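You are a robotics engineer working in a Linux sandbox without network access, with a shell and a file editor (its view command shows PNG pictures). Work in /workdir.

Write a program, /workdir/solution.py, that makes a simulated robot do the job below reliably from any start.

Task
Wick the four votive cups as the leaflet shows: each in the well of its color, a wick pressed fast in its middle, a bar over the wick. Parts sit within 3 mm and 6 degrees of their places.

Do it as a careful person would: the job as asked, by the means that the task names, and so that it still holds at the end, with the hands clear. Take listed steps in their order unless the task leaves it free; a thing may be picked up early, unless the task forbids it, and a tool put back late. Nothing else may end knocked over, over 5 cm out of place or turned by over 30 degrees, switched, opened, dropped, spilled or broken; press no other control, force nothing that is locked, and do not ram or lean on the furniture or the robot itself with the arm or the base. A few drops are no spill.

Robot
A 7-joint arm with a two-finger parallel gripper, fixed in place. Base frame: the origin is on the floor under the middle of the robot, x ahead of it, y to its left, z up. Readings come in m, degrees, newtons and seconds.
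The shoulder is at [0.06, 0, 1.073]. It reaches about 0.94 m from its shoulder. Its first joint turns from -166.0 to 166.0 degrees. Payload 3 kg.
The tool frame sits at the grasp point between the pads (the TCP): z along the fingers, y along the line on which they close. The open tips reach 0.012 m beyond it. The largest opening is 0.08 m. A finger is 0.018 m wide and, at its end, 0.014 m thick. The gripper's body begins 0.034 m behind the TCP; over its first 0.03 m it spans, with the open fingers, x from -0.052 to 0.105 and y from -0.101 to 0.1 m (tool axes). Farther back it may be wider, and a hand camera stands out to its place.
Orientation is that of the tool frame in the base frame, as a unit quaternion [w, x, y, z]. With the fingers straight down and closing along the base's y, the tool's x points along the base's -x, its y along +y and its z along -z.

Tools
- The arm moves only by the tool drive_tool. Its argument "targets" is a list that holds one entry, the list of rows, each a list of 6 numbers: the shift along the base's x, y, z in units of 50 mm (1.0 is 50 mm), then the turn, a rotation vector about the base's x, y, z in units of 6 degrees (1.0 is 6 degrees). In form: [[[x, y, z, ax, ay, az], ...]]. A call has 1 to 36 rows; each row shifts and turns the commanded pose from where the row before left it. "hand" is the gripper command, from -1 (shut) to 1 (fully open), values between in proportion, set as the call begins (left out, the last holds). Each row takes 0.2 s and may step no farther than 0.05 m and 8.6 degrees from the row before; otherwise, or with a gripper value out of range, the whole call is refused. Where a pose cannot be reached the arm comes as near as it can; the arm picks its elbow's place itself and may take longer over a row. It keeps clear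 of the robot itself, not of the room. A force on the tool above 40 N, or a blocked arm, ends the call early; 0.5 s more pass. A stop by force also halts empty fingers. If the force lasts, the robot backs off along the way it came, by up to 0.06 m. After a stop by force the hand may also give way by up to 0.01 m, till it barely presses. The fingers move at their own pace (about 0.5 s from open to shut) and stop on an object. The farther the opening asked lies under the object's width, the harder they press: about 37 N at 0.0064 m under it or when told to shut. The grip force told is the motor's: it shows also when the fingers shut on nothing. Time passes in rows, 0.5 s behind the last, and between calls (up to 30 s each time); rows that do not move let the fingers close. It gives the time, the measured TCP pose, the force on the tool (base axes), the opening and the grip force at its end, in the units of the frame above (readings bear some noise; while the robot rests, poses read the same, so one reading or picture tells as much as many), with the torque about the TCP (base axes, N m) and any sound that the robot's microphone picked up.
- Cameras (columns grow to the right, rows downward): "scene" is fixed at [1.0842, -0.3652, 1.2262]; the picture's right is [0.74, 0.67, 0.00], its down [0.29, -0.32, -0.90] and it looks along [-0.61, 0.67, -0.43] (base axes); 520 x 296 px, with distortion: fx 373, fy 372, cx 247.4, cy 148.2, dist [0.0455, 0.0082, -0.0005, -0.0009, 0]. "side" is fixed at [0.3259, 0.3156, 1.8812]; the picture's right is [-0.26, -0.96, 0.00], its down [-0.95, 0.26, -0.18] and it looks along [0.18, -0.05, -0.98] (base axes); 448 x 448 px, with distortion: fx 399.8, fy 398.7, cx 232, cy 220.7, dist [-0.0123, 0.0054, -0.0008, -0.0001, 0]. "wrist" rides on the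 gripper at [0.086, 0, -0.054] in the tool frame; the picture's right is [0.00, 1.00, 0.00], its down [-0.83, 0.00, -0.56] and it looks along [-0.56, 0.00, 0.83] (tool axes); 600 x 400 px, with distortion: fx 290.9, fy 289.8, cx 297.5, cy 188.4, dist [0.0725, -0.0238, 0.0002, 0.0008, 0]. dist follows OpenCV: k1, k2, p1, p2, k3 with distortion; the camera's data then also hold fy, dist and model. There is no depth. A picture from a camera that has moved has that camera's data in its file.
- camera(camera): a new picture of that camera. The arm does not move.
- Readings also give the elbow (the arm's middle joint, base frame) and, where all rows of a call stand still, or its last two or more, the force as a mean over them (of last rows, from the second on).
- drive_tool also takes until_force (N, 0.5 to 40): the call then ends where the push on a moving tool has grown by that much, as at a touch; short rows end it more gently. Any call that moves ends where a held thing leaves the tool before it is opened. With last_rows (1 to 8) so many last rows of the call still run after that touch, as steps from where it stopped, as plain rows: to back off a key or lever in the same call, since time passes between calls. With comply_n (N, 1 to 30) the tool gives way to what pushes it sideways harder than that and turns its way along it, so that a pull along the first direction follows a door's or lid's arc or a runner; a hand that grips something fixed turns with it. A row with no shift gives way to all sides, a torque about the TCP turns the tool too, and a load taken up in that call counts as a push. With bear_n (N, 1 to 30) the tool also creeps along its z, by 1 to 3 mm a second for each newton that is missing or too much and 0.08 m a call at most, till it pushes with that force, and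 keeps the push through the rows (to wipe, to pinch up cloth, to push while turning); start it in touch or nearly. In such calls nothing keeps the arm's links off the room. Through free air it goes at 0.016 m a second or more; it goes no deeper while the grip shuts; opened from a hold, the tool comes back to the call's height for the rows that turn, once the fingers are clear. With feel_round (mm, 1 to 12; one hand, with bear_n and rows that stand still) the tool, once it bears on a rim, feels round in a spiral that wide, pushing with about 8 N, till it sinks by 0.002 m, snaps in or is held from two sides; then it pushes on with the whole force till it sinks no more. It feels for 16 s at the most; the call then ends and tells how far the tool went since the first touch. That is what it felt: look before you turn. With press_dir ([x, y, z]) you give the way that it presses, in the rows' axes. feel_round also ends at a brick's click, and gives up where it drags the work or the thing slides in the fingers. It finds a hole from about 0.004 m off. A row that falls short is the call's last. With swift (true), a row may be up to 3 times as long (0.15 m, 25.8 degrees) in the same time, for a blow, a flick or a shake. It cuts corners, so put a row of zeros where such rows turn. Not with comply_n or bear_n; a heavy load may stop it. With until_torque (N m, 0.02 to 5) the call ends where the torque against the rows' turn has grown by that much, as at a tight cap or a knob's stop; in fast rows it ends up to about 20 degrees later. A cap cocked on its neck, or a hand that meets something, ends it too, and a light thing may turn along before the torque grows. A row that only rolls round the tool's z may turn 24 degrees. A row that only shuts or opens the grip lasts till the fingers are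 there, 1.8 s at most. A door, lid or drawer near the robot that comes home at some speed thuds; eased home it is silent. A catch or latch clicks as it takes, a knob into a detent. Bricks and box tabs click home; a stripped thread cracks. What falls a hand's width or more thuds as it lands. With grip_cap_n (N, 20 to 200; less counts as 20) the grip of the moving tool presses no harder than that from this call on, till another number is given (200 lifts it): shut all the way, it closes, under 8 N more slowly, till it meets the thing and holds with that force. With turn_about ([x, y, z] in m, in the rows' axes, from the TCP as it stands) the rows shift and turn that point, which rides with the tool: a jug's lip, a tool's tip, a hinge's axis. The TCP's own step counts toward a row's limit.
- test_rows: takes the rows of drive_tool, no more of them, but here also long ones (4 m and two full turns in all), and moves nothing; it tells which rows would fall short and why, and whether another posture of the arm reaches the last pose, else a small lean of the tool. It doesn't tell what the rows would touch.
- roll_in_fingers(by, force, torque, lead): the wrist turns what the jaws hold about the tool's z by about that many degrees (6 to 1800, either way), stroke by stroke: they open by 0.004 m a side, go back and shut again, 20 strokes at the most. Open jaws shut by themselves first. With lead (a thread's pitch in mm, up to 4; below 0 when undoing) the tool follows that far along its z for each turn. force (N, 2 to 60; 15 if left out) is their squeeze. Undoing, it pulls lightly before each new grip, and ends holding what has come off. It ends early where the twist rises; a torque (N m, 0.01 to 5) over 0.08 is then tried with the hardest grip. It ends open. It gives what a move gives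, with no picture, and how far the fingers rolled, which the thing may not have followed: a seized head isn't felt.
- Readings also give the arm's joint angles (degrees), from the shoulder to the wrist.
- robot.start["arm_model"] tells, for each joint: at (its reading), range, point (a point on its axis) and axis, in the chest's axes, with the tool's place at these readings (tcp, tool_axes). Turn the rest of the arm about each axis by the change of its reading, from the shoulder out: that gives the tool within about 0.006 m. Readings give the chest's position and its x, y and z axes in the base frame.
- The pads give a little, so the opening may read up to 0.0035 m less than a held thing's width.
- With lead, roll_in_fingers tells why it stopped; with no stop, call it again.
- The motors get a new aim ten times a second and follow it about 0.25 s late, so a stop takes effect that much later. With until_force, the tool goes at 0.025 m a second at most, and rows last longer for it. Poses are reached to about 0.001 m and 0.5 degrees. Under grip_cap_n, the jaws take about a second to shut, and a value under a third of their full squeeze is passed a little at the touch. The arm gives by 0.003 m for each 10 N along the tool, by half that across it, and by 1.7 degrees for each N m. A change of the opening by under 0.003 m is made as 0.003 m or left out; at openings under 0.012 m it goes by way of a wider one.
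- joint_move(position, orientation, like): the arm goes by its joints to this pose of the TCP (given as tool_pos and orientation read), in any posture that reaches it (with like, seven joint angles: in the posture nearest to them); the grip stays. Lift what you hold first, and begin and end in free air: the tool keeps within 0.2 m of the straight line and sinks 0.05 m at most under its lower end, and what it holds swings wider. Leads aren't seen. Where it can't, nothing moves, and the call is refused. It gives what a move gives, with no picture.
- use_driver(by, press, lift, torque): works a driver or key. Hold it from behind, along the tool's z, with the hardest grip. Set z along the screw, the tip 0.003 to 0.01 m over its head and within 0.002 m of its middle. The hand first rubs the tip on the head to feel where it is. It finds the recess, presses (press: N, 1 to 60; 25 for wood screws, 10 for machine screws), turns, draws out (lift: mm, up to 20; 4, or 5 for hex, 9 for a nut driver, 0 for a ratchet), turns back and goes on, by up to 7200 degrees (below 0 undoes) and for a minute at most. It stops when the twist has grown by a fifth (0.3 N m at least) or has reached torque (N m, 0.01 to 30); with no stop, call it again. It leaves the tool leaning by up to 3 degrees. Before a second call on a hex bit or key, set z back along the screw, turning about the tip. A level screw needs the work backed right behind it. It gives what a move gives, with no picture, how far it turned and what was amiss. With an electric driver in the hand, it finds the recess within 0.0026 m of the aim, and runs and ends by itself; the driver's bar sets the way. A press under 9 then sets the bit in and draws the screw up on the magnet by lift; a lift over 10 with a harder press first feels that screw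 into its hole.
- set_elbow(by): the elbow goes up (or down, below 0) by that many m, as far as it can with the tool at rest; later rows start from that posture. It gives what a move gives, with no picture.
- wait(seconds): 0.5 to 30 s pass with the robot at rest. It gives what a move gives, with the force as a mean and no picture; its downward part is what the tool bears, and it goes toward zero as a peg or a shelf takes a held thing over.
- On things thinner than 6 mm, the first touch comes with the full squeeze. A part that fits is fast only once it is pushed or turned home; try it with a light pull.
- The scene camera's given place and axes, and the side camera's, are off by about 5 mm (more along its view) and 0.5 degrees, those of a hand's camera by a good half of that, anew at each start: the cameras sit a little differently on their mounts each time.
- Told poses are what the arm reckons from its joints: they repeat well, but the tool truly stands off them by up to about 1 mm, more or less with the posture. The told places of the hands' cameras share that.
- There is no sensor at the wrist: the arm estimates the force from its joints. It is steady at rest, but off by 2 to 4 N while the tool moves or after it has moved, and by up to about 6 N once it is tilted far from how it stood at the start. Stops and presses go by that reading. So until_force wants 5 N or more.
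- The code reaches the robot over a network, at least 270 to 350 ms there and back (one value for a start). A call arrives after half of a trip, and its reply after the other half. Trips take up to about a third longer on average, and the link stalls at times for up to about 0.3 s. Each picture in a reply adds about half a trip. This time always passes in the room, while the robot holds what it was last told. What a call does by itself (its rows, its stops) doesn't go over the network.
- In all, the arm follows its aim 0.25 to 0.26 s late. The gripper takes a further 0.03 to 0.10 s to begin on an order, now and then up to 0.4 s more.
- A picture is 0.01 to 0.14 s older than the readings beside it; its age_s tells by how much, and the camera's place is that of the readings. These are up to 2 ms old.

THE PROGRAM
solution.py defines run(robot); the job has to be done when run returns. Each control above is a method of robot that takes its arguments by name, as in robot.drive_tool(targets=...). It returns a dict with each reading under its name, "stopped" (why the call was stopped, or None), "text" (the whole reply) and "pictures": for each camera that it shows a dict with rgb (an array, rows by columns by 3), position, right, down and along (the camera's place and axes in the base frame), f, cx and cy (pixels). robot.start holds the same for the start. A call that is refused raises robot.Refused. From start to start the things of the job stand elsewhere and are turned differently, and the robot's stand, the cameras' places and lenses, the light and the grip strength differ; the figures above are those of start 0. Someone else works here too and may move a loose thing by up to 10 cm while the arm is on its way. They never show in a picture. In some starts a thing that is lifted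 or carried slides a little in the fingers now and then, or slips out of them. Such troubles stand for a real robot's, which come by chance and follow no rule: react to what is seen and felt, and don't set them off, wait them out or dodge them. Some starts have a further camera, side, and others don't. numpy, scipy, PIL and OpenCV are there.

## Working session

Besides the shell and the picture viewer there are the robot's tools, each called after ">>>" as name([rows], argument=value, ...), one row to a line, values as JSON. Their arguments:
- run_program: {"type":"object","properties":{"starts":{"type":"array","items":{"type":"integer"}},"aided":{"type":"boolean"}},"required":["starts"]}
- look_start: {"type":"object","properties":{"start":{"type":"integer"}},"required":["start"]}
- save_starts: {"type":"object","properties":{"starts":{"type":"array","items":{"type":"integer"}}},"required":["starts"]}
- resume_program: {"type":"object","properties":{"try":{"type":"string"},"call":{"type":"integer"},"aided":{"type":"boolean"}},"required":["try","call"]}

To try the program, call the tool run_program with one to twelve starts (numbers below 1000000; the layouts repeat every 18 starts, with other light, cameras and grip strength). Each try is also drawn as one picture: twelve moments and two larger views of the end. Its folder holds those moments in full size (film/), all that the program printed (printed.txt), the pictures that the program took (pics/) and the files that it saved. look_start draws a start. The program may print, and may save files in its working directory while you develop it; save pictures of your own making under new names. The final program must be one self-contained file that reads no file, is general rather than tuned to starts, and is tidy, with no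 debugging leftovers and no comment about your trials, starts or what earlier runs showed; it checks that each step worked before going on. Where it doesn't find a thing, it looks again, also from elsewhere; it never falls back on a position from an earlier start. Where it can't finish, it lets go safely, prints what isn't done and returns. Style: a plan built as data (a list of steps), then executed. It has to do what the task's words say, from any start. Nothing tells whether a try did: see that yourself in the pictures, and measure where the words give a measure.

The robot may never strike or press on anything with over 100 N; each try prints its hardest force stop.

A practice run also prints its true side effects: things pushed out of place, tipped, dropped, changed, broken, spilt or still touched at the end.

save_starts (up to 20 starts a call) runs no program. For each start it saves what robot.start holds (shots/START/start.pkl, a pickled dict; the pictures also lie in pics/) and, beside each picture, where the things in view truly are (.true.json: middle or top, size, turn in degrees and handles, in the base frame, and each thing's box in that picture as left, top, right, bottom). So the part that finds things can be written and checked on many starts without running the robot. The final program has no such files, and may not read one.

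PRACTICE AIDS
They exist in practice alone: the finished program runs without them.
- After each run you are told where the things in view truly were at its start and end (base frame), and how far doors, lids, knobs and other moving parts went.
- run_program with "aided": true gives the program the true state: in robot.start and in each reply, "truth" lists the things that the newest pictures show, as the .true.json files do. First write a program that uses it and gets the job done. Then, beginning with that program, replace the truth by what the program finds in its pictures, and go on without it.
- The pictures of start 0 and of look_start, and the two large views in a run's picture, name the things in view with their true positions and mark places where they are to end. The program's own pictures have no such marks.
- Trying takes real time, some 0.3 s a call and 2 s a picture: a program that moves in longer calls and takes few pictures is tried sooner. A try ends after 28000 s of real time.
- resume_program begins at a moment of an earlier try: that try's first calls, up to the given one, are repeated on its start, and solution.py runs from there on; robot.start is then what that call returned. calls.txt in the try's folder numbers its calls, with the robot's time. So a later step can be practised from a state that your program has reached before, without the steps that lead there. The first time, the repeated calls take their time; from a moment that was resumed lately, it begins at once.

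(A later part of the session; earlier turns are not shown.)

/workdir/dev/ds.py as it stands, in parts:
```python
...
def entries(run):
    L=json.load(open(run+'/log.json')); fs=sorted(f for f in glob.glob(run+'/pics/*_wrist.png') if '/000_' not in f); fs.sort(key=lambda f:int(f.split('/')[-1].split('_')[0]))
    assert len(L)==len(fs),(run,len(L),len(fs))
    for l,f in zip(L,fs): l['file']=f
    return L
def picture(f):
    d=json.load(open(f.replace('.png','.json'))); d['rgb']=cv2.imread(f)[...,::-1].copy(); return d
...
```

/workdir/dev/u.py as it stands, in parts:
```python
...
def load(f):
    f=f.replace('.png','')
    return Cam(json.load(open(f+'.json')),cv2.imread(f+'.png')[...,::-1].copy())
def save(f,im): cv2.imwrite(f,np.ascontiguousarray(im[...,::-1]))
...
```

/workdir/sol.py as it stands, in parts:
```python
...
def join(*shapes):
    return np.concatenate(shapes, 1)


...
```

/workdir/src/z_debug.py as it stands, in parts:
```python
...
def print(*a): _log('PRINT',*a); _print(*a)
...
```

>>> run_program(starts=[154,155,156,157,159,160,161,162,164,165,145,148], aided=true)

```text
start 154: the program ran to its end; ended at 1603 s after 993 calls; force stops 0; side effects: none; picture: runs/052_start154/film.png
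truly, at the start (base frame, m): pouring plate middle [0.378, 0.42, 0.75], turned -124.0 degrees; white votive cup middle [0.3, 0.601, 0.766], turned -44.0 degrees; votive wick middle [0.499, 0.205, 0.777], turned 46.0 degrees; centering bar middle [0.595, 0.359, 0.747], turned 33.0 degrees; green votive cup middle [0.2, 0.558, 0.766], turned -153.0 degrees; votive wick middle [0.579, 0.263, 0.777], turned -54.0 degrees; centering bar middle [0.65, 0.314, 0.747], turned 119.0 degrees; blue votive cup middle [0.199, 0.716, 0.766], turned 154.0 degrees; votive wick middle [0.709, 0.206, 0.777], turned -15.0 degrees; centering bar middle [0.603, 0.178, 0.747], turned -58.0 degrees; red votive cup middle [0.442, 0.266, 0.766], turned -133.0 degrees; votive wick middle [0.769, 0.123, 0.777], turned -105.0 degrees; centering bar middle [0.564, 0.029, 0.747], turned -166.0 degrees
truly, at the end (base frame, m): pouring plate middle [0.378, 0.42, 0.75], turned -124.0 degrees; white votive cup middle [0.46, 0.522, 0.778], turned -154.0 degrees; votive wick middle [0.461, 0.522, 0.795], turned -30.0 degrees; centering bar middle [0.595, 0.359, 0.747], turned 33.0 degrees; green votive cup middle [0.412, 0.449, 0.778], turned 99.0 degrees; votive wick middle [0.412, 0.45, 0.795], turned -92.0 degrees; centering bar middle [0.65, 0.314, 0.747], turned 119.0 degrees; blue votive cup middle [0.365, 0.378, 0.778], turned 45.0 degrees; votive wick middle [0.366, 0.378, 0.795], turned -85.0 degrees; centering bar middle [0.603, 0.178, 0.747], turned -58.0 degrees; red votive cup middle [0.316, 0.306, 0.778], turned -109.0 degrees; votive wick middle [0.315, 0.306, 0.795], turned -155.0 degrees; centering bar middle [0.566, 0.052, 0.747], turned -169.0 degrees
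truly, parts that move: blue mailer right inner wall turns from 90 (shut) to 0 (open) degrees: 0 at the start, 0 to 0 on the way, 0 at the end; blue mailer right back ear turns from 90 (shut) to 0 (open) degrees: 0 at the start, 0 to 0 on the way, 0 at the end; blue mailer right lid wing turns from 90 (shut) to 0 (open) degrees: 0 at the start, 0 to 0 on the way, 0 at the end
All four cups are wicked.

start 155: the program ran to its end; ended at 1127 s after 686 calls; force stops 0; side effects: none; picture: runs/052_start155/film.png
truly, at the start (base frame, m): pouring plate middle [0.128, 0.572, 0.75], turned -6.0 degrees; white votive cup middle [-0.07, 0.416, 0.766], turned -59.0 degrees; votive wick middle [0.335, 0.539, 0.777], turned 8.0 degrees; centering bar middle [0.312, 0.434, 0.747], turned -142.0 degrees; green votive cup middle [-0.122, 0.599, 0.766], turned -139.0 degrees; votive wick middle [0.413, 0.54, 0.777], turned -149.0 degrees; centering bar middle [0.369, 0.45, 0.747], turned 90.0 degrees; blue votive cup middle [-0.252, 0.621, 0.766], turned 95.0 degrees; votive wick middle [0.385, 0.703, 0.777], turned 5.0 degrees; centering bar middle [0.475, 0.659, 0.747], turned -62.0 degrees; red votive cup middle [0.131, 0.432, 0.766], turned -148.0 degrees; votive wick middle [0.394, 0.629, 0.777], turned 15.0 degrees; centering bar middle [0.476, 0.377, 0.747], turned 91.0 degrees
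truly, at the end (base frame, m): pouring plate middle [0.128, 0.572, 0.75], turned -6.0 degrees; white votive cup middle [0.001, 0.597, 0.778], turned -81.0 degrees; votive wick middle [0.258, 0.57, 0.795], turned 86.0 degrees; centering bar middle [0.312, 0.434, 0.747], turned -142.0 degrees; green votive cup middle [0.086, 0.588, 0.778], turned -85.0 degrees; votive wick middle [0.086, 0.589, 0.795], turned -96.0 degrees; centering bar middle [0.369, 0.45, 0.747], turned 90.0 degrees; blue votive cup middle [0.173, 0.579, 0.778], turned 59.0 degrees; votive wick middle [0.173, 0.579, 0.795], turned 23.0 degrees; centering bar middle [0.475, 0.659, 0.747], turned -62.0 degrees; red votive cup middle [0.257, 0.57, 0.778], turned -138.0 degrees; votive wick middle [0.0, 0.597, 0.795], turned 16.0 degrees; centering bar middle [0.464, 0.404, 0.747], turned 94.0 degrees; leaflet middle [0.125, 0.81, 0.873], turned 8.0 degrees
truly, parts that move: blue mailer right inner wall turns from 90 (shut) to 0 (open) degrees: 0 at the start, 0 to 0 on the way, 0 at the end
All four cups are wicked.

start 156: the program ran to its end; ended at 741 s after 435 calls; force stops 0; side effects: none; picture: runs/052_start156/film.png
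truly, at the start (base frame, m): pouring plate middle [0.016, 0.619, 0.75], turned -79.0 degrees; white votive cup middle [-0.274, 0.671, 0.766], turned 143.0 degrees; votive wick middle [0.155, 0.679, 0.777], turned 160.0 degrees; centering bar middle [0.272, 0.582, 0.747], turned -15.0 degrees; green votive cup middle [-0.153, 0.483, 0.766], turned 32.0 degrees; votive wick middle [0.261, 0.635, 0.777], turned 6.0 degrees; centering bar middle [0.25, 0.496, 0.747], turned 56.0 degrees; blue votive cup middle [-0.309, 0.47, 0.766], turned -48.0 degrees; votive wick middle [0.317, 0.661, 0.777], turned 14.0 degrees; centering bar middle [0.345, 0.546, 0.747], turned 102.0 degrees; red votive cup middle [-0.169, 0.577, 0.766], turned -145.0 degrees; votive wick middle [0.362, 0.657, 0.777], turned -164.0 degrees; centering bar middle [0.437, 0.592, 0.747], turned 46.0 degrees
truly, at the end (base frame, m): pouring plate middle [0.016, 0.619, 0.75], turned -79.0 degrees; white votive cup middle [0.004, 0.748, 0.778], turned 32.0 degrees; votive wick middle [0.004, 0.749, 0.796], turned 73.0 degrees; centering bar middle [0.272, 0.582, 0.747], turned -15.0 degrees; green votive cup middle [0.02, 0.664, 0.778], turned -62.0 degrees; votive wick middle [0.02, 0.663, 0.795], turned -49.0 degrees; centering bar middle [0.25, 0.496, 0.747], turned 56.0 degrees; blue votive cup middle [0.036, 0.578, 0.778], turned -164.0 degrees; votive wick middle [0.053, 0.495, 0.795], turned -49.0 degrees; centering bar middle [0.345, 0.546, 0.747], turned 102.0 degrees; red votive cup middle [0.053, 0.495, 0.778], turned 121.0 degrees; votive wick middle [0.035, 0.578, 0.795], turned -168.0 degrees; centering bar middle [0.437, 0.592, 0.747], turned 50.0 degrees
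truly, parts that move: blue mailer right inner wall turns from 90 (shut) to 0 (open) degrees: 0 at the start, 0 to 0 on the way, 0 at the end
blue cup: the cup does not sit right in the fingers
blue cup: the cup does not sit right in the fingers
All four cups are wicked.
the bar slipped out of the fingers

start 157: the program ran to its end; ended at 1438 s after 855 calls; force stops 0; side effects: none; picture: runs/052_start157/film.png
truly, at the start (base frame, m): pouring plate middle [0.431, 0.484, 0.75], turned 46.0 degrees; white votive cup middle [0.168, 0.582, 0.766], turned -126.0 degrees; votive wick middle [0.69, 0.404, 0.777], turned 168.0 degrees; centering bar middle [0.506, 0.363, 0.747], turned 65.0 degrees; green votive cup middle [0.248, 0.5, 0.766], turned -122.0 degrees; votive wick middle [0.739, 0.222, 0.777], turned -13.0 degrees; centering bar middle [0.743, 0.372, 0.747], turned -162.0 degrees; blue votive cup middle [0.381, 0.763, 0.766], turned 67.0 degrees; votive wick middle [0.631, 0.27, 0.777], turned -73.0 degrees; centering bar middle [0.625, 0.121, 0.747], turned 78.0 degrees; red votive cup middle [0.286, 0.645, 0.766], turned -47.0 degrees; votive wick middle [0.722, 0.114, 0.777], turned -175.0 degrees; centering bar middle [0.773, 0.152, 0.747], turned 175.0 degrees
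truly, at the end (base frame, m): pouring plate middle [0.431, 0.484, 0.75], turned 46.0 degrees; white votive cup middle [0.333, 0.4, 0.778], turned -65.0 degrees; votive wick middle [0.392, 0.461, 0.795], turned -106.0 degrees; centering bar middle [0.506, 0.363, 0.747], turned 65.0 degrees; green votive cup middle [0.393, 0.462, 0.778], turned 29.0 degrees; votive wick middle [0.512, 0.585, 0.795], turned 143.0 degrees; centering bar middle [0.743, 0.372, 0.747], turned -162.0 degrees; blue votive cup middle [0.453, 0.523, 0.778], turned -142.0 degrees; votive wick middle [0.332, 0.399, 0.795], turned 15.0 degrees; centering bar middle [0.625, 0.121, 0.747], turned 78.0 degrees; red votive cup middle [0.513, 0.585, 0.778], turned 12.0 degrees; votive wick middle [0.452, 0.524, 0.796], turned -44.0 degrees; centering bar middle [0.766, 0.15, 0.747], turned 175.0 degrees; leaflet middle [0.748, 0.647, 0.873], turned -50.0 degrees
truly, parts that move: blue mailer right inner wall turns from 90 (shut) to 0 (open) degrees: 0 at the start, 0 to 0 on the way, 0 at the end
All four cups are wicked.

start 159: the program ran to its end; ended at 710 s after 433 calls; force stops 0; side effects: none; picture: runs/052_start159/film.png
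truly, at the start (base frame, m): pouring plate middle [0.232, 0.592, 0.75], turned -4.0 degrees; white votive cup middle [0.231, 0.451, 0.766], turned -153.0 degrees; votive wick middle [0.452, 0.592, 0.777], turned -13.0 degrees; centering bar middle [0.318, 0.74, 0.747], turned 49.0 degrees; green votive cup middle [-0.201, 0.566, 0.766], turned 82.0 degrees; votive wick middle [0.498, 0.616, 0.777], turned 16.0 degrees; centering bar middle [0.518, 0.55, 0.747], turned 121.0 degrees; blue votive cup middle [-0.077, 0.729, 0.766], turned 24.0 degrees; votive wick middle [0.608, 0.652, 0.777], turned -11.0 degrees; centering bar middle [0.539, 0.435, 0.747], turned 88.0 degrees; red votive cup middle [0.117, 0.429, 0.766], turned 116.0 degrees; votive wick middle [0.653, 0.628, 0.777], turned -140.0 degrees; centering bar middle [0.645, 0.472, 0.747], turned 131.0 degrees; sealed travel tin middle [-0.32, 0.49, 0.75], turned 0.0 degrees
truly, at the end (base frame, m): pouring plate middle [0.232, 0.592, 0.75], turned -4.0 degrees; white votive cup middle [0.103, 0.613, 0.778], turned -142.0 degrees; votive wick middle [0.103, 0.612, 0.795], turned 29.0 degrees; centering bar middle [0.318, 0.74, 0.747], turned 49.0 degrees; green votive cup middle [0.189, 0.607, 0.778], turned 67.0 degrees; votive wick middle [0.189, 0.607, 0.795], turned 26.0 degrees; centering bar middle [0.518, 0.55, 0.747], turned 121.0 degrees; blue votive cup middle [0.275, 0.6, 0.778], turned 5.0 degrees; votive wick middle [0.275, 0.6, 0.795], turned 25.0 degrees; centering bar middle [0.507, 0.437, 0.747], turned 116.0 degrees; red votive cup middle [0.361, 0.595, 0.778], turned 127.0 degrees; votive wick middle [0.361, 0.594, 0.795], turned 146.0 degrees; centering bar middle [0.645, 0.472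, 0.747], turned 131.0 degrees
truly, parts that move: blue mailer right inner wall turns from 90 (shut) to 0 (open) degrees: 0 at the start, 0 to 0 on the way, 0 at the end
All four cups are wicked.
the bar slipped out of the fingers

start 160: the program ran to its end; ended at 729 s after 436 calls; force stops 0; side effects: none; picture: runs/052_start160/film.png
truly, at the start (base frame, m): pouring plate middle [0.029, 0.636, 0.75], turned -20.0 degrees; white votive cup middle [-0.184, 0.426, 0.766], turned -134.0 degrees; votive wick middle [0.292, 0.631, 0.777], turned -153.0 degrees; centering bar middle [0.317, 0.711, 0.747], turned 36.0 degrees; green votive cup middle [0.182, 0.433, 0.766], turned -7.0 degrees; votive wick middle [0.336, 0.575, 0.777], turned 2.0 degrees; centering bar middle [0.318, 0.517, 0.747], turned 19.0 degrees; blue votive cup middle [-0.07, 0.46, 0.766], turned 106.0 degrees; votive wick middle [0.438, 0.498, 0.777], turned -75.0 degrees; centering bar middle [0.34, 0.431, 0.747], turned 116.0 degrees; red votive cup middle [-0.336, 0.619, 0.766], turned -125.0 degrees; votive wick middle [0.436, 0.629, 0.777], turned 145.0 degrees; centering bar middle [0.42, 0.429, 0.747], turned 89.0 degrees
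truly, at the end (base frame, m): pouring plate middle [0.029, 0.635, 0.75], turned -20.0 degrees; white votive cup middle [-0.089, 0.691, 0.778], turned 176.0 degrees; votive wick middle [0.155, 0.603, 0.795], turned -170.0 degrees; centering bar middle [0.317, 0.672, 0.747], turned 34.0 degrees; green votive cup middle [-0.007, 0.662, 0.778], turned -10.0 degrees; votive wick middle [0.074, 0.633, 0.796], turned 14.0 degrees; centering bar middle [0.318, 0.517, 0.747], turned 19.0 degrees; blue votive cup middle [0.074, 0.632, 0.778], turned 74.0 degrees; votive wick middle [-0.09, 0.691, 0.795], turned -49.0 degrees; centering bar middle [0.34, 0.431, 0.747], turned 116.0 degrees; red votive cup middle [0.154, 0.603, 0.778], turned -175.0 degrees; votive wick middle [-0.008, 0.662, 0.795], turned 132.0 degrees; centering bar middle [0.42, 0.429, 0.747], turned 89.0 degrees; leaflet middle [-0.048, 0.86, 0.873], turned 0.0 degrees
truly, parts that move: blue mailer right inner wall turns from 90 (shut) to 0 (open) degrees: 0 at the start, 0 to 0 on the way, 0 at the end
All four cups are wicked.
lost

start 161: the program ran to its end; ended at 1346 s after 814 calls; force stops 0; side effects: none; picture: runs/052_start161/film.png
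truly, at the start (base frame, m): pouring plate middle [0.188, 0.715, 0.75], turned -5.0 degrees; white votive cup middle [0.026, 0.554, 0.766], turned -26.0 degrees; votive wick middle [0.344, 0.601, 0.777], turned 6.0 degrees; centering bar middle [0.325, 0.501, 0.747], turned -173.0 degrees; green votive cup middle [0.166, 0.536, 0.766], turned -82.0 degrees; votive wick middle [0.398, 0.744, 0.777], turned -20.0 degrees; centering bar middle [0.466, 0.584, 0.747], turned 122.0 degrees; blue votive cup middle [-0.067, 0.758, 0.766], turned -103.0 degrees; votive wick middle [0.444, 0.764, 0.777], turned 19.0 degrees; centering bar middle [0.472, 0.478, 0.747], turned 100.0 degrees; red votive cup middle [-0.2, 0.47, 0.766], turned -63.0 degrees; votive wick middle [0.489, 0.736, 0.777], turned -83.0 degrees; centering bar middle [0.532, 0.548, 0.747], turned 88.0 degrees
truly, at the end (base frame, m): pouring plate middle [0.188, 0.715, 0.75], turned -5.0 degrees; white votive cup middle [0.06, 0.736, 0.778], turned -30.0 degrees; votive wick middle [0.06, 0.736, 0.795], turned 27.0 degrees; centering bar middle [0.319, 0.508, 0.747], turned -170.0 degrees; green votive cup middle [0.145, 0.73, 0.778], turned -71.0 degrees; votive wick middle [0.144, 0.729, 0.796], turned 22.0 degrees; centering bar middle [0.466, 0.584, 0.747], turned 122.0 degrees; blue votive cup middle [0.232, 0.723, 0.778], turned -34.0 degrees; votive wick middle [0.317, 0.716, 0.795], turned 86.0 degrees; centering bar middle [0.472, 0.478, 0.747], turned 100.0 degrees; red votive cup middle [0.317, 0.716, 0.778], turned -99.0 degrees; votive wick middle [0.232, 0.723, 0.795], turned -34.0 degrees; centering bar middle [0.532, 0.548, 0.747], turned 88.0 degrees; leaflet middle [0.201, 0.954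, 0.873], turned 4.0 degrees
truly, parts that move: blue mailer right inner wall turns from 90 (shut) to 0 (open) degrees: 0 at the start, 0 to 0 on the way, 0 at the end
All four cups are wicked.

start 162: the program ran to its end; ended at 1233 s after 736 calls; force stops 0; side effects: none; picture: runs/052_start162/film.png
truly, at the start (base frame, m): pouring plate middle [0.602, 0.407, 0.75], turned 94.0 degrees; white votive cup middle [0.293, 0.68, 0.766], turned 23.0 degrees; votive wick middle [0.762, 0.277, 0.777], turned -44.0 degrees; centering bar middle [0.657, 0.154, 0.747], turned 17.0 degrees; green votive cup middle [0.422, 0.274, 0.766], turned -146.0 degrees; votive wick middle [0.798, 0.257, 0.777], turned -55.0 degrees; centering bar middle [0.862, 0.343, 0.747], turned 164.0 degrees; blue votive cup middle [0.44, 0.625, 0.766], turned -111.0 degrees; votive wick middle [0.838, 0.134, 0.777], turned -11.0 degrees; centering bar middle [0.725, 0.007, 0.747], turned 51.0 degrees; red votive cup middle [0.284, 0.474, 0.766], turned -29.0 degrees; votive wick middle [0.801, 0.091, 0.777], turned -57.0 degrees; centering bar middle [0.689, 0.107, 0.747], turned 54.0 degrees
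truly, at the end (base frame, m): pouring plate middle [0.602, 0.407, 0.75], turned 94.0 degrees; white votive cup middle [0.599, 0.278, 0.778], turned -48.0 degrees; votive wick middle [0.581, 0.535, 0.795], turned -54.0 degrees; centering bar middle [0.657, 0.154, 0.747], turned 17.0 degrees; green votive cup middle [0.593, 0.364, 0.778], turned -171.0 degrees; votive wick middle [0.585, 0.449, 0.796], turned -59.0 degrees; centering bar middle [0.862, 0.343, 0.747], turned 164.0 degrees; blue votive cup middle [0.586, 0.449, 0.778], turned -165.0 degrees; votive wick middle [0.599, 0.278, 0.796], turned 4.0 degrees; centering bar middle [0.749, 0.036, 0.747], turned 49.0 degrees; red votive cup middle [0.581, 0.535, 0.778], turned -99.0 degrees; votive wick middle [0.593, 0.364, 0.795], turned -56.0 degrees; centering bar middle [0.689, 0.107, 0.747], turned 54.0 degrees; leaflet middle [0.827, 0.612, 0.873], turned -44.0 degrees
truly, parts that move: blue mailer right inner wall turns from 90 (shut) to 0 (open) degrees: 0 at the start, 0 to 0 on the way, 0 at the end
All four cups are wicked.

start 164: the program ran to its end; ended at 1354 s after 845 calls; force stops 0; side effects: none; picture: runs/052_start164/film.png
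truly, at the start (base frame, m): pouring plate middle [0.31, 0.586, 0.75], turned -139.0 degrees; white votive cup middle [0.185, 0.658, 0.766], turned -85.0 degrees; votive wick middle [0.48, 0.448, 0.777], turned 171.0 degrees; centering bar middle [0.407, 0.47, 0.747], turned 150.0 degrees; green votive cup middle [0.11, 0.576, 0.766], turned 19.0 degrees; votive wick middle [0.541, 0.441, 0.777], turned 87.0 degrees; centering bar middle [0.617, 0.508, 0.747], turned -142.0 degrees; blue votive cup middle [0.028, 0.644, 0.766], turned 163.0 degrees; votive wick middle [0.721, 0.342, 0.777], turned -60.0 degrees; centering bar middle [0.67, 0.463, 0.747], turned -103.0 degrees; red votive cup middle [0.109, 0.736, 0.766], turned 79.0 degrees; votive wick middle [0.693, 0.29, 0.777], turned -7.0 degrees; centering bar middle [0.518, 0.128, 0.747], turned 28.0 degrees
truly, at the end (base frame, m): pouring plate middle [0.309, 0.586, 0.75], turned -139.0 degrees; white votive cup middle [0.414, 0.661, 0.778], turned -28.0 degrees; votive wick middle [0.413, 0.661, 0.795], turned -112.0 degrees; centering bar middle [0.407, 0.47, 0.747], turned 150.0 degrees; green votive cup middle [0.349, 0.605, 0.778], turned 30.0 degrees; votive wick middle [0.348, 0.606, 0.795], turned -167.0 degrees; centering bar middle [0.617, 0.508, 0.747], turned -142.0 degrees; blue votive cup middle [0.284, 0.548, 0.778], turned -141.0 degrees; votive wick middle [0.284, 0.548, 0.795], turned 69.0 degrees; centering bar middle [0.67, 0.463, 0.747], turned -103.0 degrees; red votive cup middle [0.22, 0.492, 0.778], turned 119.0 degrees; votive wick middle [0.22, 0.491, 0.795], turned 71.0 degrees; centering bar middle [0.517, 0.149, 0.747], turned 31.0 degrees; leaflet middle [0.562, 0.796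, 0.873], turned -46.0 degrees
truly, parts that move: blue mailer right inner wall turns from 90 (shut) to 0 (open) degrees: 0 at the start, 0 to 0 on the way, 0 at the end
All four cups are wicked.

start 165: the program ran to its end; ended at 1167 s after 668 calls; force stops 0; side effects: none; picture: runs/052_start165/film.png
truly, at the start (base frame, m): pouring plate middle [0.444, 0.598, 0.75], turned 124.0 degrees; white votive cup middle [0.101, 0.637, 0.766], turned -91.0 degrees; votive wick middle [0.569, 0.375, 0.777], turned 154.0 degrees; centering bar middle [0.429, 0.342, 0.747], turned -171.0 degrees; green votive cup middle [0.254, 0.508, 0.766], turned -152.0 degrees; votive wick middle [0.694, 0.447, 0.777], turned -36.0 degrees; centering bar middle [0.666, 0.337, 0.747], turned -168.0 degrees; blue votive cup middle [0.228, 0.752, 0.766], turned -94.0 degrees; votive wick middle [0.741, 0.241, 0.777], turned -167.0 degrees; centering bar middle [0.66, 0.198, 0.747], turned -142.0 degrees; red votive cup middle [0.356, 0.409, 0.766], turned -79.0 degrees; votive wick middle [0.815, 0.212, 0.777], turned -158.0 degrees; centering bar middle [0.793, 0.305, 0.747], turned 82.0 degrees
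truly, at the end (base frame, m): pouring plate middle [0.444, 0.597, 0.75], turned 124.0 degrees; white votive cup middle [0.505, 0.482, 0.778], turned -144.0 degrees; votive wick middle [0.362, 0.697, 0.795], turned 154.0 degrees; centering bar middle [0.429, 0.342, 0.747], turned -171.0 degrees; green votive cup middle [0.457, 0.555, 0.778], turned -179.0 degrees; votive wick middle [0.505, 0.483, 0.795], turned -25.0 degrees; centering bar middle [0.659, 0.345, 0.747], turned -166.0 degrees; blue votive cup middle [0.41, 0.626, 0.778], turned -136.0 degrees; votive wick middle [0.458, 0.554, 0.796], turned -146.0 degrees; centering bar middle [0.66, 0.198, 0.747], turned -142.0 degrees; red votive cup middle [0.363, 0.698, 0.778], turned -104.0 degrees; votive wick middle [0.41, 0.626, 0.796], turned -147.0 degrees; centering bar middle [0.793, 0.305, 0.747], turned 82.0 degrees; leaflet middle [0.609, 0.74, 0.873], turned -43.0 degrees; match pack middle [0.092, 0.898, 0.748], turned -45.0 degrees; sealed travel tin middle [0.014, 0.82, 0.75], turned -45.0 degrees
truly, parts that move: blue mailer right inner wall turns from 90 (shut) to 0 (open) degrees: 0 at the start, 0 to 0 on the way, 0 at the end
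All four cups are wicked.

start 145: the program ran to its end; ended at 1567 s after 890 calls; force stops 0; side effects: none; picture: runs/052_start145/film.png
truly, at the start (base frame, m): pouring plate middle [0.224, 0.479, 0.75], turned -130.0 degrees; white votive cup middle [0.128, 0.672, 0.766], turned -86.0 degrees; votive wick middle [0.578, 0.399, 0.777], turned -22.0 degrees; centering bar middle [0.453, 0.48, 0.747], turned -45.0 degrees; green votive cup middle [0.154, 0.803, 0.766], turned -5.0 degrees; votive wick middle [0.625, 0.368, 0.777], turned -28.0 degrees; centering bar middle [0.722, 0.366, 0.747], turned 42.0 degrees; blue votive cup middle [-0.039, 0.611, 0.766], turned -92.0 degrees; votive wick middle [0.593, 0.172, 0.777], turned -70.0 degrees; centering bar middle [0.425, 0.089, 0.747], turned 67.0 degrees; red votive cup middle [0.072, 0.534, 0.766], turned -33.0 degrees; votive wick middle [0.518, 0.182, 0.777], turned -34.0 degrees; centering bar middle [0.446, 0.201, 0.747], turned 10.0 degrees
truly, at the end (base frame, m): pouring plate middle [0.224, 0.479, 0.75], turned -130.0 degrees; white votive cup middle [0.314, 0.571, 0.778], turned -20.0 degrees; votive wick middle [0.151, 0.371, 0.795], turned 81.0 degrees; centering bar middle [0.453, 0.48, 0.747], turned -45.0 degrees; green votive cup middle [0.261, 0.504, 0.778], turned 62.0 degrees; votive wick middle [0.206, 0.439, 0.796], turned 78.0 degrees; centering bar middle [0.641, 0.374, 0.747], turned 45.0 degrees; blue votive cup middle [0.206, 0.439, 0.778], turned -57.0 degrees; votive wick middle [0.261, 0.505, 0.795], turned 81.0 degrees; centering bar middle [0.425, 0.089, 0.747], turned 67.0 degrees; red votive cup middle [0.151, 0.372, 0.778], turned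 48.0 degrees; votive wick middle [0.314, 0.57, 0.795], turned 74.0 degrees; centering bar middle [0.446, 0.201, 0.747], turned 10.0 degrees; leaflet middle [0.463, 0.701, 0.873], turned -36.0 degrees
truly, parts that move: blue mailer right inner wall turns from 90 (shut) to 0 (open) degrees: 0 at the start, 0 to 0 on the way, 0 at the end
All four cups are wicked.

start 148: the program ran to its end; ended at 1315 s after 807 calls; force stops 0; side effects: none; picture: runs/052_start148/film.png
truly, at the start (base frame, m): pouring plate middle [0.011, 0.654, 0.75], turned 1.0 degrees; white votive cup middle [-0.153, 0.51, 0.766], turned 112.0 degrees; votive wick middle [0.274, 0.728, 0.777], turned 17.0 degrees; centering bar middle [0.361, 0.532, 0.747], turned 109.0 degrees; green votive cup middle [0.26, 0.593, 0.766], turned -113.0 degrees; votive wick middle [0.299, 0.528, 0.777], turned -14.0 degrees; centering bar middle [0.389, 0.724, 0.747], turned 25.0 degrees; blue votive cup middle [-0.057, 0.419, 0.766], turned 61.0 degrees; votive wick middle [0.439, 0.579, 0.777], turned 26.0 degrees; centering bar middle [0.433, 0.412, 0.747], turned 128.0 degrees; red votive cup middle [0.099, 0.507, 0.766], turned -19.0 degrees; votive wick middle [0.533, 0.517, 0.777], turned 75.0 degrees; centering bar middle [0.543, 0.405, 0.747], turned 93.0 degrees
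truly, at the end (base frame, m): pouring plate middle [0.011, 0.654, 0.75], turned 1.0 degrees; white votive cup middle [-0.117, 0.664, 0.778], turned 82.0 degrees; votive wick middle [0.139, 0.667, 0.795], turned 27.0 degrees; centering bar middle [0.36, 0.521, 0.747], turned 106.0 degrees; green votive cup middle [-0.031, 0.665, 0.778], turned 8.0 degrees; votive wick middle [-0.117, 0.664, 0.796], turned 30.0 degrees; centering bar middle [0.389, 0.724, 0.747], turned 25.0 degrees; blue votive cup middle [0.055, 0.666, 0.778], turned 47.0 degrees; votive wick middle [-0.032, 0.665, 0.795], turned 29.0 degrees; centering bar middle [0.433, 0.412, 0.747], turned 128.0 degrees; red votive cup middle [0.141, 0.667, 0.778], turned -18.0 degrees; votive wick middle [0.055, 0.666, 0.796], turned 91.0 degrees; centering bar middle [0.543, 0.405, 0.747], turned 93.0 degrees; leaflet middle [0.251, 0.874, 0.873], turned -2.0 degrees
truly, parts that move: blue mailer right inner wall turns from 90 (shut) to 0 (open) degrees: 0 at the start, 0 to 0 on the way, 0 at the end
All four cups are wicked.
```

```bash
cd /workdir && cat > dev/t35.py <<'E'
import glob,json,sys,collections,numpy as np
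T=[]
for d in sorted(glob.glob(f'runs/{sys.argv[1]}_*')):
    for l in open(d+'/trials.txt'): T.append(dict(json.loads(l),s=int(d.split('start')[1])))
def tab(name,key,sel=lambda r:True):
    D=collections.defaultdict(list)
    for r in filter(sel,T): D[key(r)].append(r['ok'])
    print(name,' | '.join('%s: %d/%d'%(k,sum(v),len(v)) for k,v in sorted(D.items())))
tab('m',lambda r:(r['m'],r['fresh'])); tab('dx',lambda r:r['dx'],lambda r:'dx' in r); tab('T',lambda r:tuple(r['T'])); tab('s',lambda r:r['s'])
for ok in (0,1):
    print('ok' if ok else 'broken')
    for r in T:
        if 'dx' in r and r['ok']==ok: print(r['s'],r['c'][0],r['m'][0],int(r['fresh']),'e',np.round(np.subtract(r['drift'],r['miss'])[:2],1),np.round(np.subtract(r['back'],r['miss'])[:2],1),'off',np.round(r['off'][:2],1),'z %.1f'%r['held'][2],end=' || ')
    print()
E
python3 dev/t35.py 052
```

```text
m ('none', False): 16/16 | ('none', True): 22/22 | ('seat', False): 5/15 | ('seat', True): 6/20 | ('through', False): 7/11 | ('through', True): 9/24
dx -0.0005: 8/21 | 0: 17/36 | 0.0005: 2/13
T (21, 21): 1/1 | (22, 22): 2/2 | (23, 23): 3/3 | (39, 39): 2/2 | (39, 66): 0/1 | (45, 45): 4/4 | (45, 72): 0/2 | (45, 73): 0/3 | (46, 46): 47/47 | (46, 72): 0/3 | (46, 73): 0/24 | (46, 74): 0/5 | (47, 47): 6/6 | (47, 73): 0/1 | (47, 74): 0/4
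s 145: 6/12 | 148: 7/12 | 154: 4/11 | 155: 9/12 | 157: 4/12 | 160: 0/2 | 161: 7/12 | 162: 9/12 | 164: 7/11 | 165: 12/12
broken
145 w s 1 e [0.4 0.2] [ 0.6 -0.4] off [0.1 0.2] z 5.4 || 145 r t 1 e [-0.7 -0. ] [-0.8  0.1] off [0. 0.] z 5.3 || 145 w s 1 e [-0.3  0. ] [-0.3  0.2] off [0.5 0.4] z 5.7 || 145 b t 0 e [-1.  0.] [-1.  -0.1] off [-0.1  0.1] z 5.4 || 145 w t 1 e [-0.  -0.3] [-0.1  0. ] off [-0.2 -0.2] z 5.1 || 145 r s 0 e [0.7 0.1] [ 0.8 -0.1] off [0.2 0.7] z 5.2 || 148 g s 1 e [ 0.4 -0.1] [0.6 0.2] off [ 0.2 -0. ] z 6.0 || 148 b s 0 e [-0.5 -0.5] [-0.2 -0.5] off [ 0.7 -0.5] z 4.6 || 148 r t 0 e [-0.  -0.2] [ 0.5 -0.5] off [-0.2  0.2] z 4.3 || 148 g s 0 e [-0.4  0. ] [-0.2 -0.6] off [ 0.4 -0.3] z 4.6 || 148 r t 1 e [0.6 0. ] [ 1.3 -0.5] off [-0.7 -0.7] z 4.3 || 154 g t 1 e [1.  0.1] [ 0.6 -0.5] off [-0.6 -0.5] z 5.4 || 154 r s 1 e [-0.5 -0.2] [-0.  -0.1] off [ 0.3 -0.1] z 5.0 || 154 g t 1 e [ 0.1 -0.6] [-0.4 -0.2] off [ 0.2 -0. ] z 5.0 || 154 b s 0 e [0.3 0.8] [-0.   0.4] off [-0.6  0.7] z 4.9 || 154 w t 0 e [-0.1 -0. ] [ 0.2 -0.1] off [ 0.8 -0.2] z 6.4 || 154 g t 1 e [0.6 0.3] [0.4 0. ] off [ 0.1 -0.3] z 6.2 || 154 b s 1 e [0.4 0.3] [0.7 0.2] off [-0.3 -0.6] z 6.3 || 155 r t 1 e [ 0.7 -0.2] [0.9 0.1] off [-0.4  0.4] z 4.5 || 155 w s 0 e [-1.7  0.6] [-1.1  0. ] off [-0.6 -0. ] z 6.3 || 155 w s 1 e [0.4 0.8] [0.8 0.6] off [ 0.  -0.4] z 6.1 || 157 w t 1 e [-0.6  0.5] [-0.5  0.2] off [0.8 0.1] z 4.7 || 157 g s 1 e [-0.2 -0.2] [-0.1  0.1] off [0.9 0.4] z 4.3 || 157 w s 1 e [ 0.5 -0.1] [0.3 0.2] off [ 0.5 -0.2] z 6.6 || 157 g t 1 e [ 0.  -0.2] [-0.1 -0.3] off [0.8 0.5] z 6.3 || 157 b s 0 e [-0.2 -0.1] [-0.8 -0.3] off [-0.1  0.2] z 6.2 || 157 w s 1 e [-0.1  0. ] [0.  0.4] off [ 0.2 -0.2] z 6.1 || 157 g t 1 e [ 0.2 -0.4] [0.3 0.2] off [ 0.4 -0.3] z 6.1 || 157 r t 0 e [0.6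 0.1] [0.6 0.3] off [ 0.7 -0. ] z 6.3 || 160 w s 1 e [-0.6  0.8] [-0.7  0.1] off [-0.1  0.5] z 5.8 || 160 g t 1 e [1.  0.6] [0.8 0. ] off [ 0.3 -0.4] z 5.4 || 161 w s 1 e [-0.4  0.2] [-0.8  0.3] off [-0.6  0.1] z 5.7 || 161 b s 1 e [0.7 0.1] [0.7 0.6] off [0.3 0.6] z 4.7 || 161 r t 1 e [-0.5  0.1] [-0.2  0.1] off [-1.   0.3] z 5.3 || 161 g s 0 e [-0.2  0.8] [-0.6  0.4] off [-0.4  0.7] z 5.3 || 161 r s 1 e [-0.1 -0.2] [-0.   0.2] off [-0.5 -0.2] z 5.5 || 162 b s 1 e [-0.7  0.5] [-0.2 -0. ] off [-0.6 -0.2] z 4.8 || 162 b t 1 e [0.8 0.4] [ 1.2 -0.2] off [-0.   0.2] z 4.5 || 162 g s 0 e [-0.5 -0.3] [-0.3 -0.7] off [0.1 0.3] z 5.0 || 164 w t 1 e [-0.3 -0.4] [-0.3 -0.4] off [-0.4  0.2] z 5.2 || 164 g t 1 e [-1.4 -0.5] [-1.5 -0.6] off [ 0.1 -0.4] z 4.9 || 164 b s 0 e [0.7 0.4] [0.7 0.4] off [-0.1  0.2] z 5.6 || 164 r s 0 e [-0.7  0.1] [-0.2  0.6] off [-0.3 -0.1] z 5.7 || 
ok
145 r t 1 e [ 0.4 -0.7] [0.5 0.4] off [0.2 0.7] z 5.7 || 145 b s 1 e [-0.3 -0.2] [-0.  -0.3] off [-0.4 -0.1] z 5.4 || 148 w t 1 e [-0.2  0.1] [ 0.2 -0.1] off [-0.2 -0.2] z 6.2 || 148 w t 0 e [ 0.4 -0.2] [ 0.4 -1. ] off [-0.  -0.2] z 4.6 || 154 b t 1 e [-0.9 -0.4] [-1.  -0.1] off [-0.7  0.7] z 5.5 || 155 g s 1 e [-0.6  0. ] [-0.6  0.4] off [-0.6  0.1] z 4.3 || 155 b t 0 e [-0.  -0.2] [-0.2 -0. ] off [-0.1 -0.4] z 6.0 || 155 b t 0 e [ 0.1 -0.1] [-0.1 -0.4] off [-0.1 -0.5] z 6.0 || 161 b t 1 e [-0.1  0.3] [-0.2  0.3] off [-0.3  0.1] z 5.2 || 161 w s 0 e [-0.8 -0.5] [-0.6 -0.1] off [-0.2 -0.2] z 4.4 || 161 g t 1 e [-0.2 -0.4] [-0.1  0.1] off [0.2 1.2] z 4.0 || 162 w s 1 e [-0.2  0. ] [-0.5  0.3] off [0.7 0.8] z 5.0 || 162 r t 1 e [1.1 0.4] [0.8 0.1] off [-0.2 -0.3] z 4.9 || 162 r s 0 e [-0.2  0.6] [-0.3  0.2] off [-0.2 -0.2] z 5.2 || 162 b s 1 e [0.4 0.2] [ 1.2 -0.1] off [ 0.8 -0.1] z 5.0 || 162 r t 0 e [-0.3  0.2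] [-0.2  0.5] off [-0.3 -0.4] z 5.3 || 164 r s 1 e [ 0.  -0.4] [-0.2 -0.6] off [-0.5 -0.1] z 4.5 || 164 g t 1 e [-0.7 -0.1] [-1.1  0. ] off [-0.3 -0.2] z 5.7 || 164 w t 0 e [-0.1 -0.5] [-0.3 -0. ] off [-0.1  0.5] z 5.1 || 165 w t 1 e [-0.2 -0.1] [-0.5 -0.2] off [-0.   0.7] z 6.2 || 165 g s 1 e [-0.2 -0.3] [-0.2 -0.8] off [-0.7 -0.3] z 6.2 || 165 r t 1 e [ 0.2 -0.5] [ 0.3 -0.7] off [ 0.6 -0. ] z 5.4 || 165 w t 0 e [ 0.2 -0.1] [-0.2 -0.8] off [-0.1  0.6] z 5.7 || 165 g s 0 e [-0.  -0.1] [0.2 0.4] off [-0.8 -0.3] z 5.5 || 165 g s 0 e [ 0.5 -0. ] [ 0.4 -0.1] off [-0.8 -0.4] z 5.0 || 165 b s 0 e [ 0.  -0.3] [-0.2 -0.9] off [-0.2 -0.2] z 4.4 || 165 r t 0 e [-0.2  0.3] [-1.1  0.2] off [0.8 0. ] z 5.0 || 
```

```bash
cd /workdir && cat > dev/t36.py <<'E'
import json,sys,numpy as np,cv2
from PIL import Image
out=[]
for s,c in ((154,'white'),(154,'red'),(165,'blue'),(155,'white')):
    d=f'runs/051_start{s}'; r=[json.loads(l.split(' GENTLE ')[1]) for l in open(d+'/out.txt') if ' GENTLE ' in l and c in l][0]
    ns=[e['n'] for e in json.load(open(d+'/log.json')) if e['n']<=r['n']][-3:]
    row=[]
    for n in ns:
        im=np.array(Image.open(d+'/pics/%03d_wrist.png'%n).convert('RGB')); row.append(cv2.resize(im[10:90,258:338],None,fx=5,fy=5,interpolation=cv2.INTER_CUBIC))
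    out.append(np.concatenate(row,1))
Image.fromarray(np.concatenate(out,0)).save('/tmp/a.png')
E
python3 dev/t36.py
```

```text
Traceback (most recent call last):
  File "/workdir/dev/t36.py", line 9, in <module>
    im=np.array(Image.open(d+'/pics/%03d_wrist.png'%n).convert('RGB')); row.append(cv2.resize(im[10:90,258:338],None,fx=5,fy=5,interpolation=cv2.INTER_CUBIC))
                ~~~~~~~~~~^^^^^^^^^^^^^^^^^^^^^^^^^^^^
FileNotFoundError: [Errno 2] No such file or directory: 'runs/051_start154/pics/432_wrist.png'
```

View /tmp/a.png

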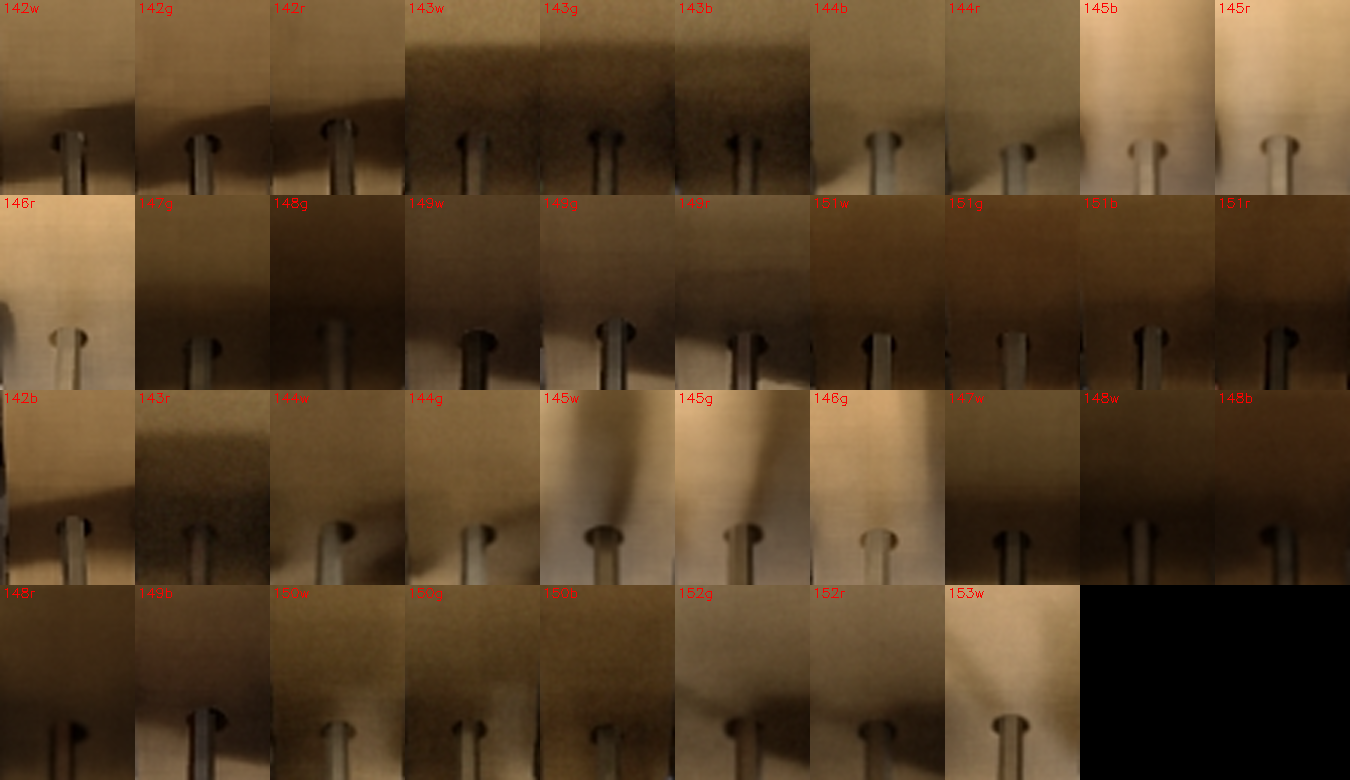

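```bash
cd /workdir && ls runs/051_start154/pics | grep png | tail -5; ls runs/051_start154/pics | grep -c png; ls runs/052_start154/pics | grep png | tail -3; ls runs/052_start154/pics | grep -c png; cat dev/t29.py | cut -c1-250; df -h /workdir | tail -1; du -sh runs
```

```text
910_wrist.png
914_wrist.png
921_wrist.png
924_wrist.png
931_wrist.png
271
992_wrist.png
993_wrist.png
999_wrist.png
302
import sys,glob,json,re,cv2,numpy as np
sys.path[:0]=['.','dev']
from sol import *; import ds
tiles={True:[],False:[]}
for d in sorted(glob.glob('runs/050*')):
    E={l['n']:l for l in ds.entries(d)}; T={t[0]:t for t in map(json.loads,open(d+'/trials.txt'))}; mount=np.array(json.load(open(d+'/mount.json')))
    for l in open(d+'/out.txt'):
        m=re.search(r'#(\d+)\s+BAR SEATED (\w+)',l)
        if m and m[2] in T and T[m[2]][2]:
            e=E[int(m[1])]; p=ds.picture(e['file']); v=View(p,mount,e['opening']); c=v.project(np.array([[*e['tool_pos'][:2],0.813]]))[0].astype(int)
            im=cv2.resize(p['rgb'][c[1]-45:c[1]+20,c[0]-22:c[0]+23],None,fx=3,fy=3,interpolation=cv2.INTER_CUBIC); cv2.putText(im,d[-3:]+m[2][0],(2,12),0,0.45,(255,0,0),1); tiles[T[m[2]][1]].append(im)
rows=[]
for k in(True,False):
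    t=tiles[k][:20]; t+=[0*t[0]]*(20-len(t)); rows+=[np.hstack(t[:10]),np.hstack(t[10:])]
cv2.imwrite('/tmp/a.png',np.vstack(rows)[...,::-1])
/dev/vda        252G  9.6G   72G  12% /
8.1G	runs
```

```bash
cd /workdir && cat dev/ds.py | cut -c1-220; cat > dev/t36.py <<'E'
import json,sys,numpy as np,cv2
sys.path[:0]=['.','dev']
import ds
out=[]
for s,c in ((154,'white'),(154,'red'),(165,'blue'),(155,'white')):
    d=f'runs/051_start{s}'; r=[json.loads(l.split(' GENTLE ')[1]) for l in open(d+'/out.txt') if ' GENTLE ' in l and c in l][0]
    es=[e for e in ds.entries(d) if e['n']<=r['n']][-3:]
    row=[]
    for e in es:
        im=ds.picture(e['file'])['rgb']; row.append(cv2.resize(im[290:400,258:338],None,fx=3,fy=3,interpolation=cv2.INTER_CUBIC))
    out.append(np.concatenate(row,1))
cv2.imwrite('/tmp/a.png',np.concatenate([np.concatenate(out[:2],1),np.concatenate(out[2:],1)],0)[...,::-1])
E
python3 dev/t36.py
```

```text
import json,glob,numpy as np,cv2
def entries(run):
    L=json.load(open(run+'/log.json')); fs=sorted(f for f in glob.glob(run+'/pics/*_wrist.png') if '/000_' not in f); fs.sort(key=lambda f:int(f.split('/')[-1].split('_')[0]))
    assert len(L)==len(fs),(run,len(L),len(fs))
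    for l,f in zip(L,fs): l['file']=f
    return L
def picture(f):
    d=json.load(open(f.replace('.png','.json'))); d['rgb']=cv2.imread(f)[...,::-1].copy(); return d
RUNS=sorted(glob.glob('runs/033_*')+glob.glob('runs/034_*')+glob.glob('runs/016_*'))
def things(run):
    T={}
    for l in entries(run):
        if l['tag'] in('survey','plate'):
            for t in l['truth']: T[(t['name'],tuple(np.round(t['centre'],2)))]=t
    return list(T.values())
```

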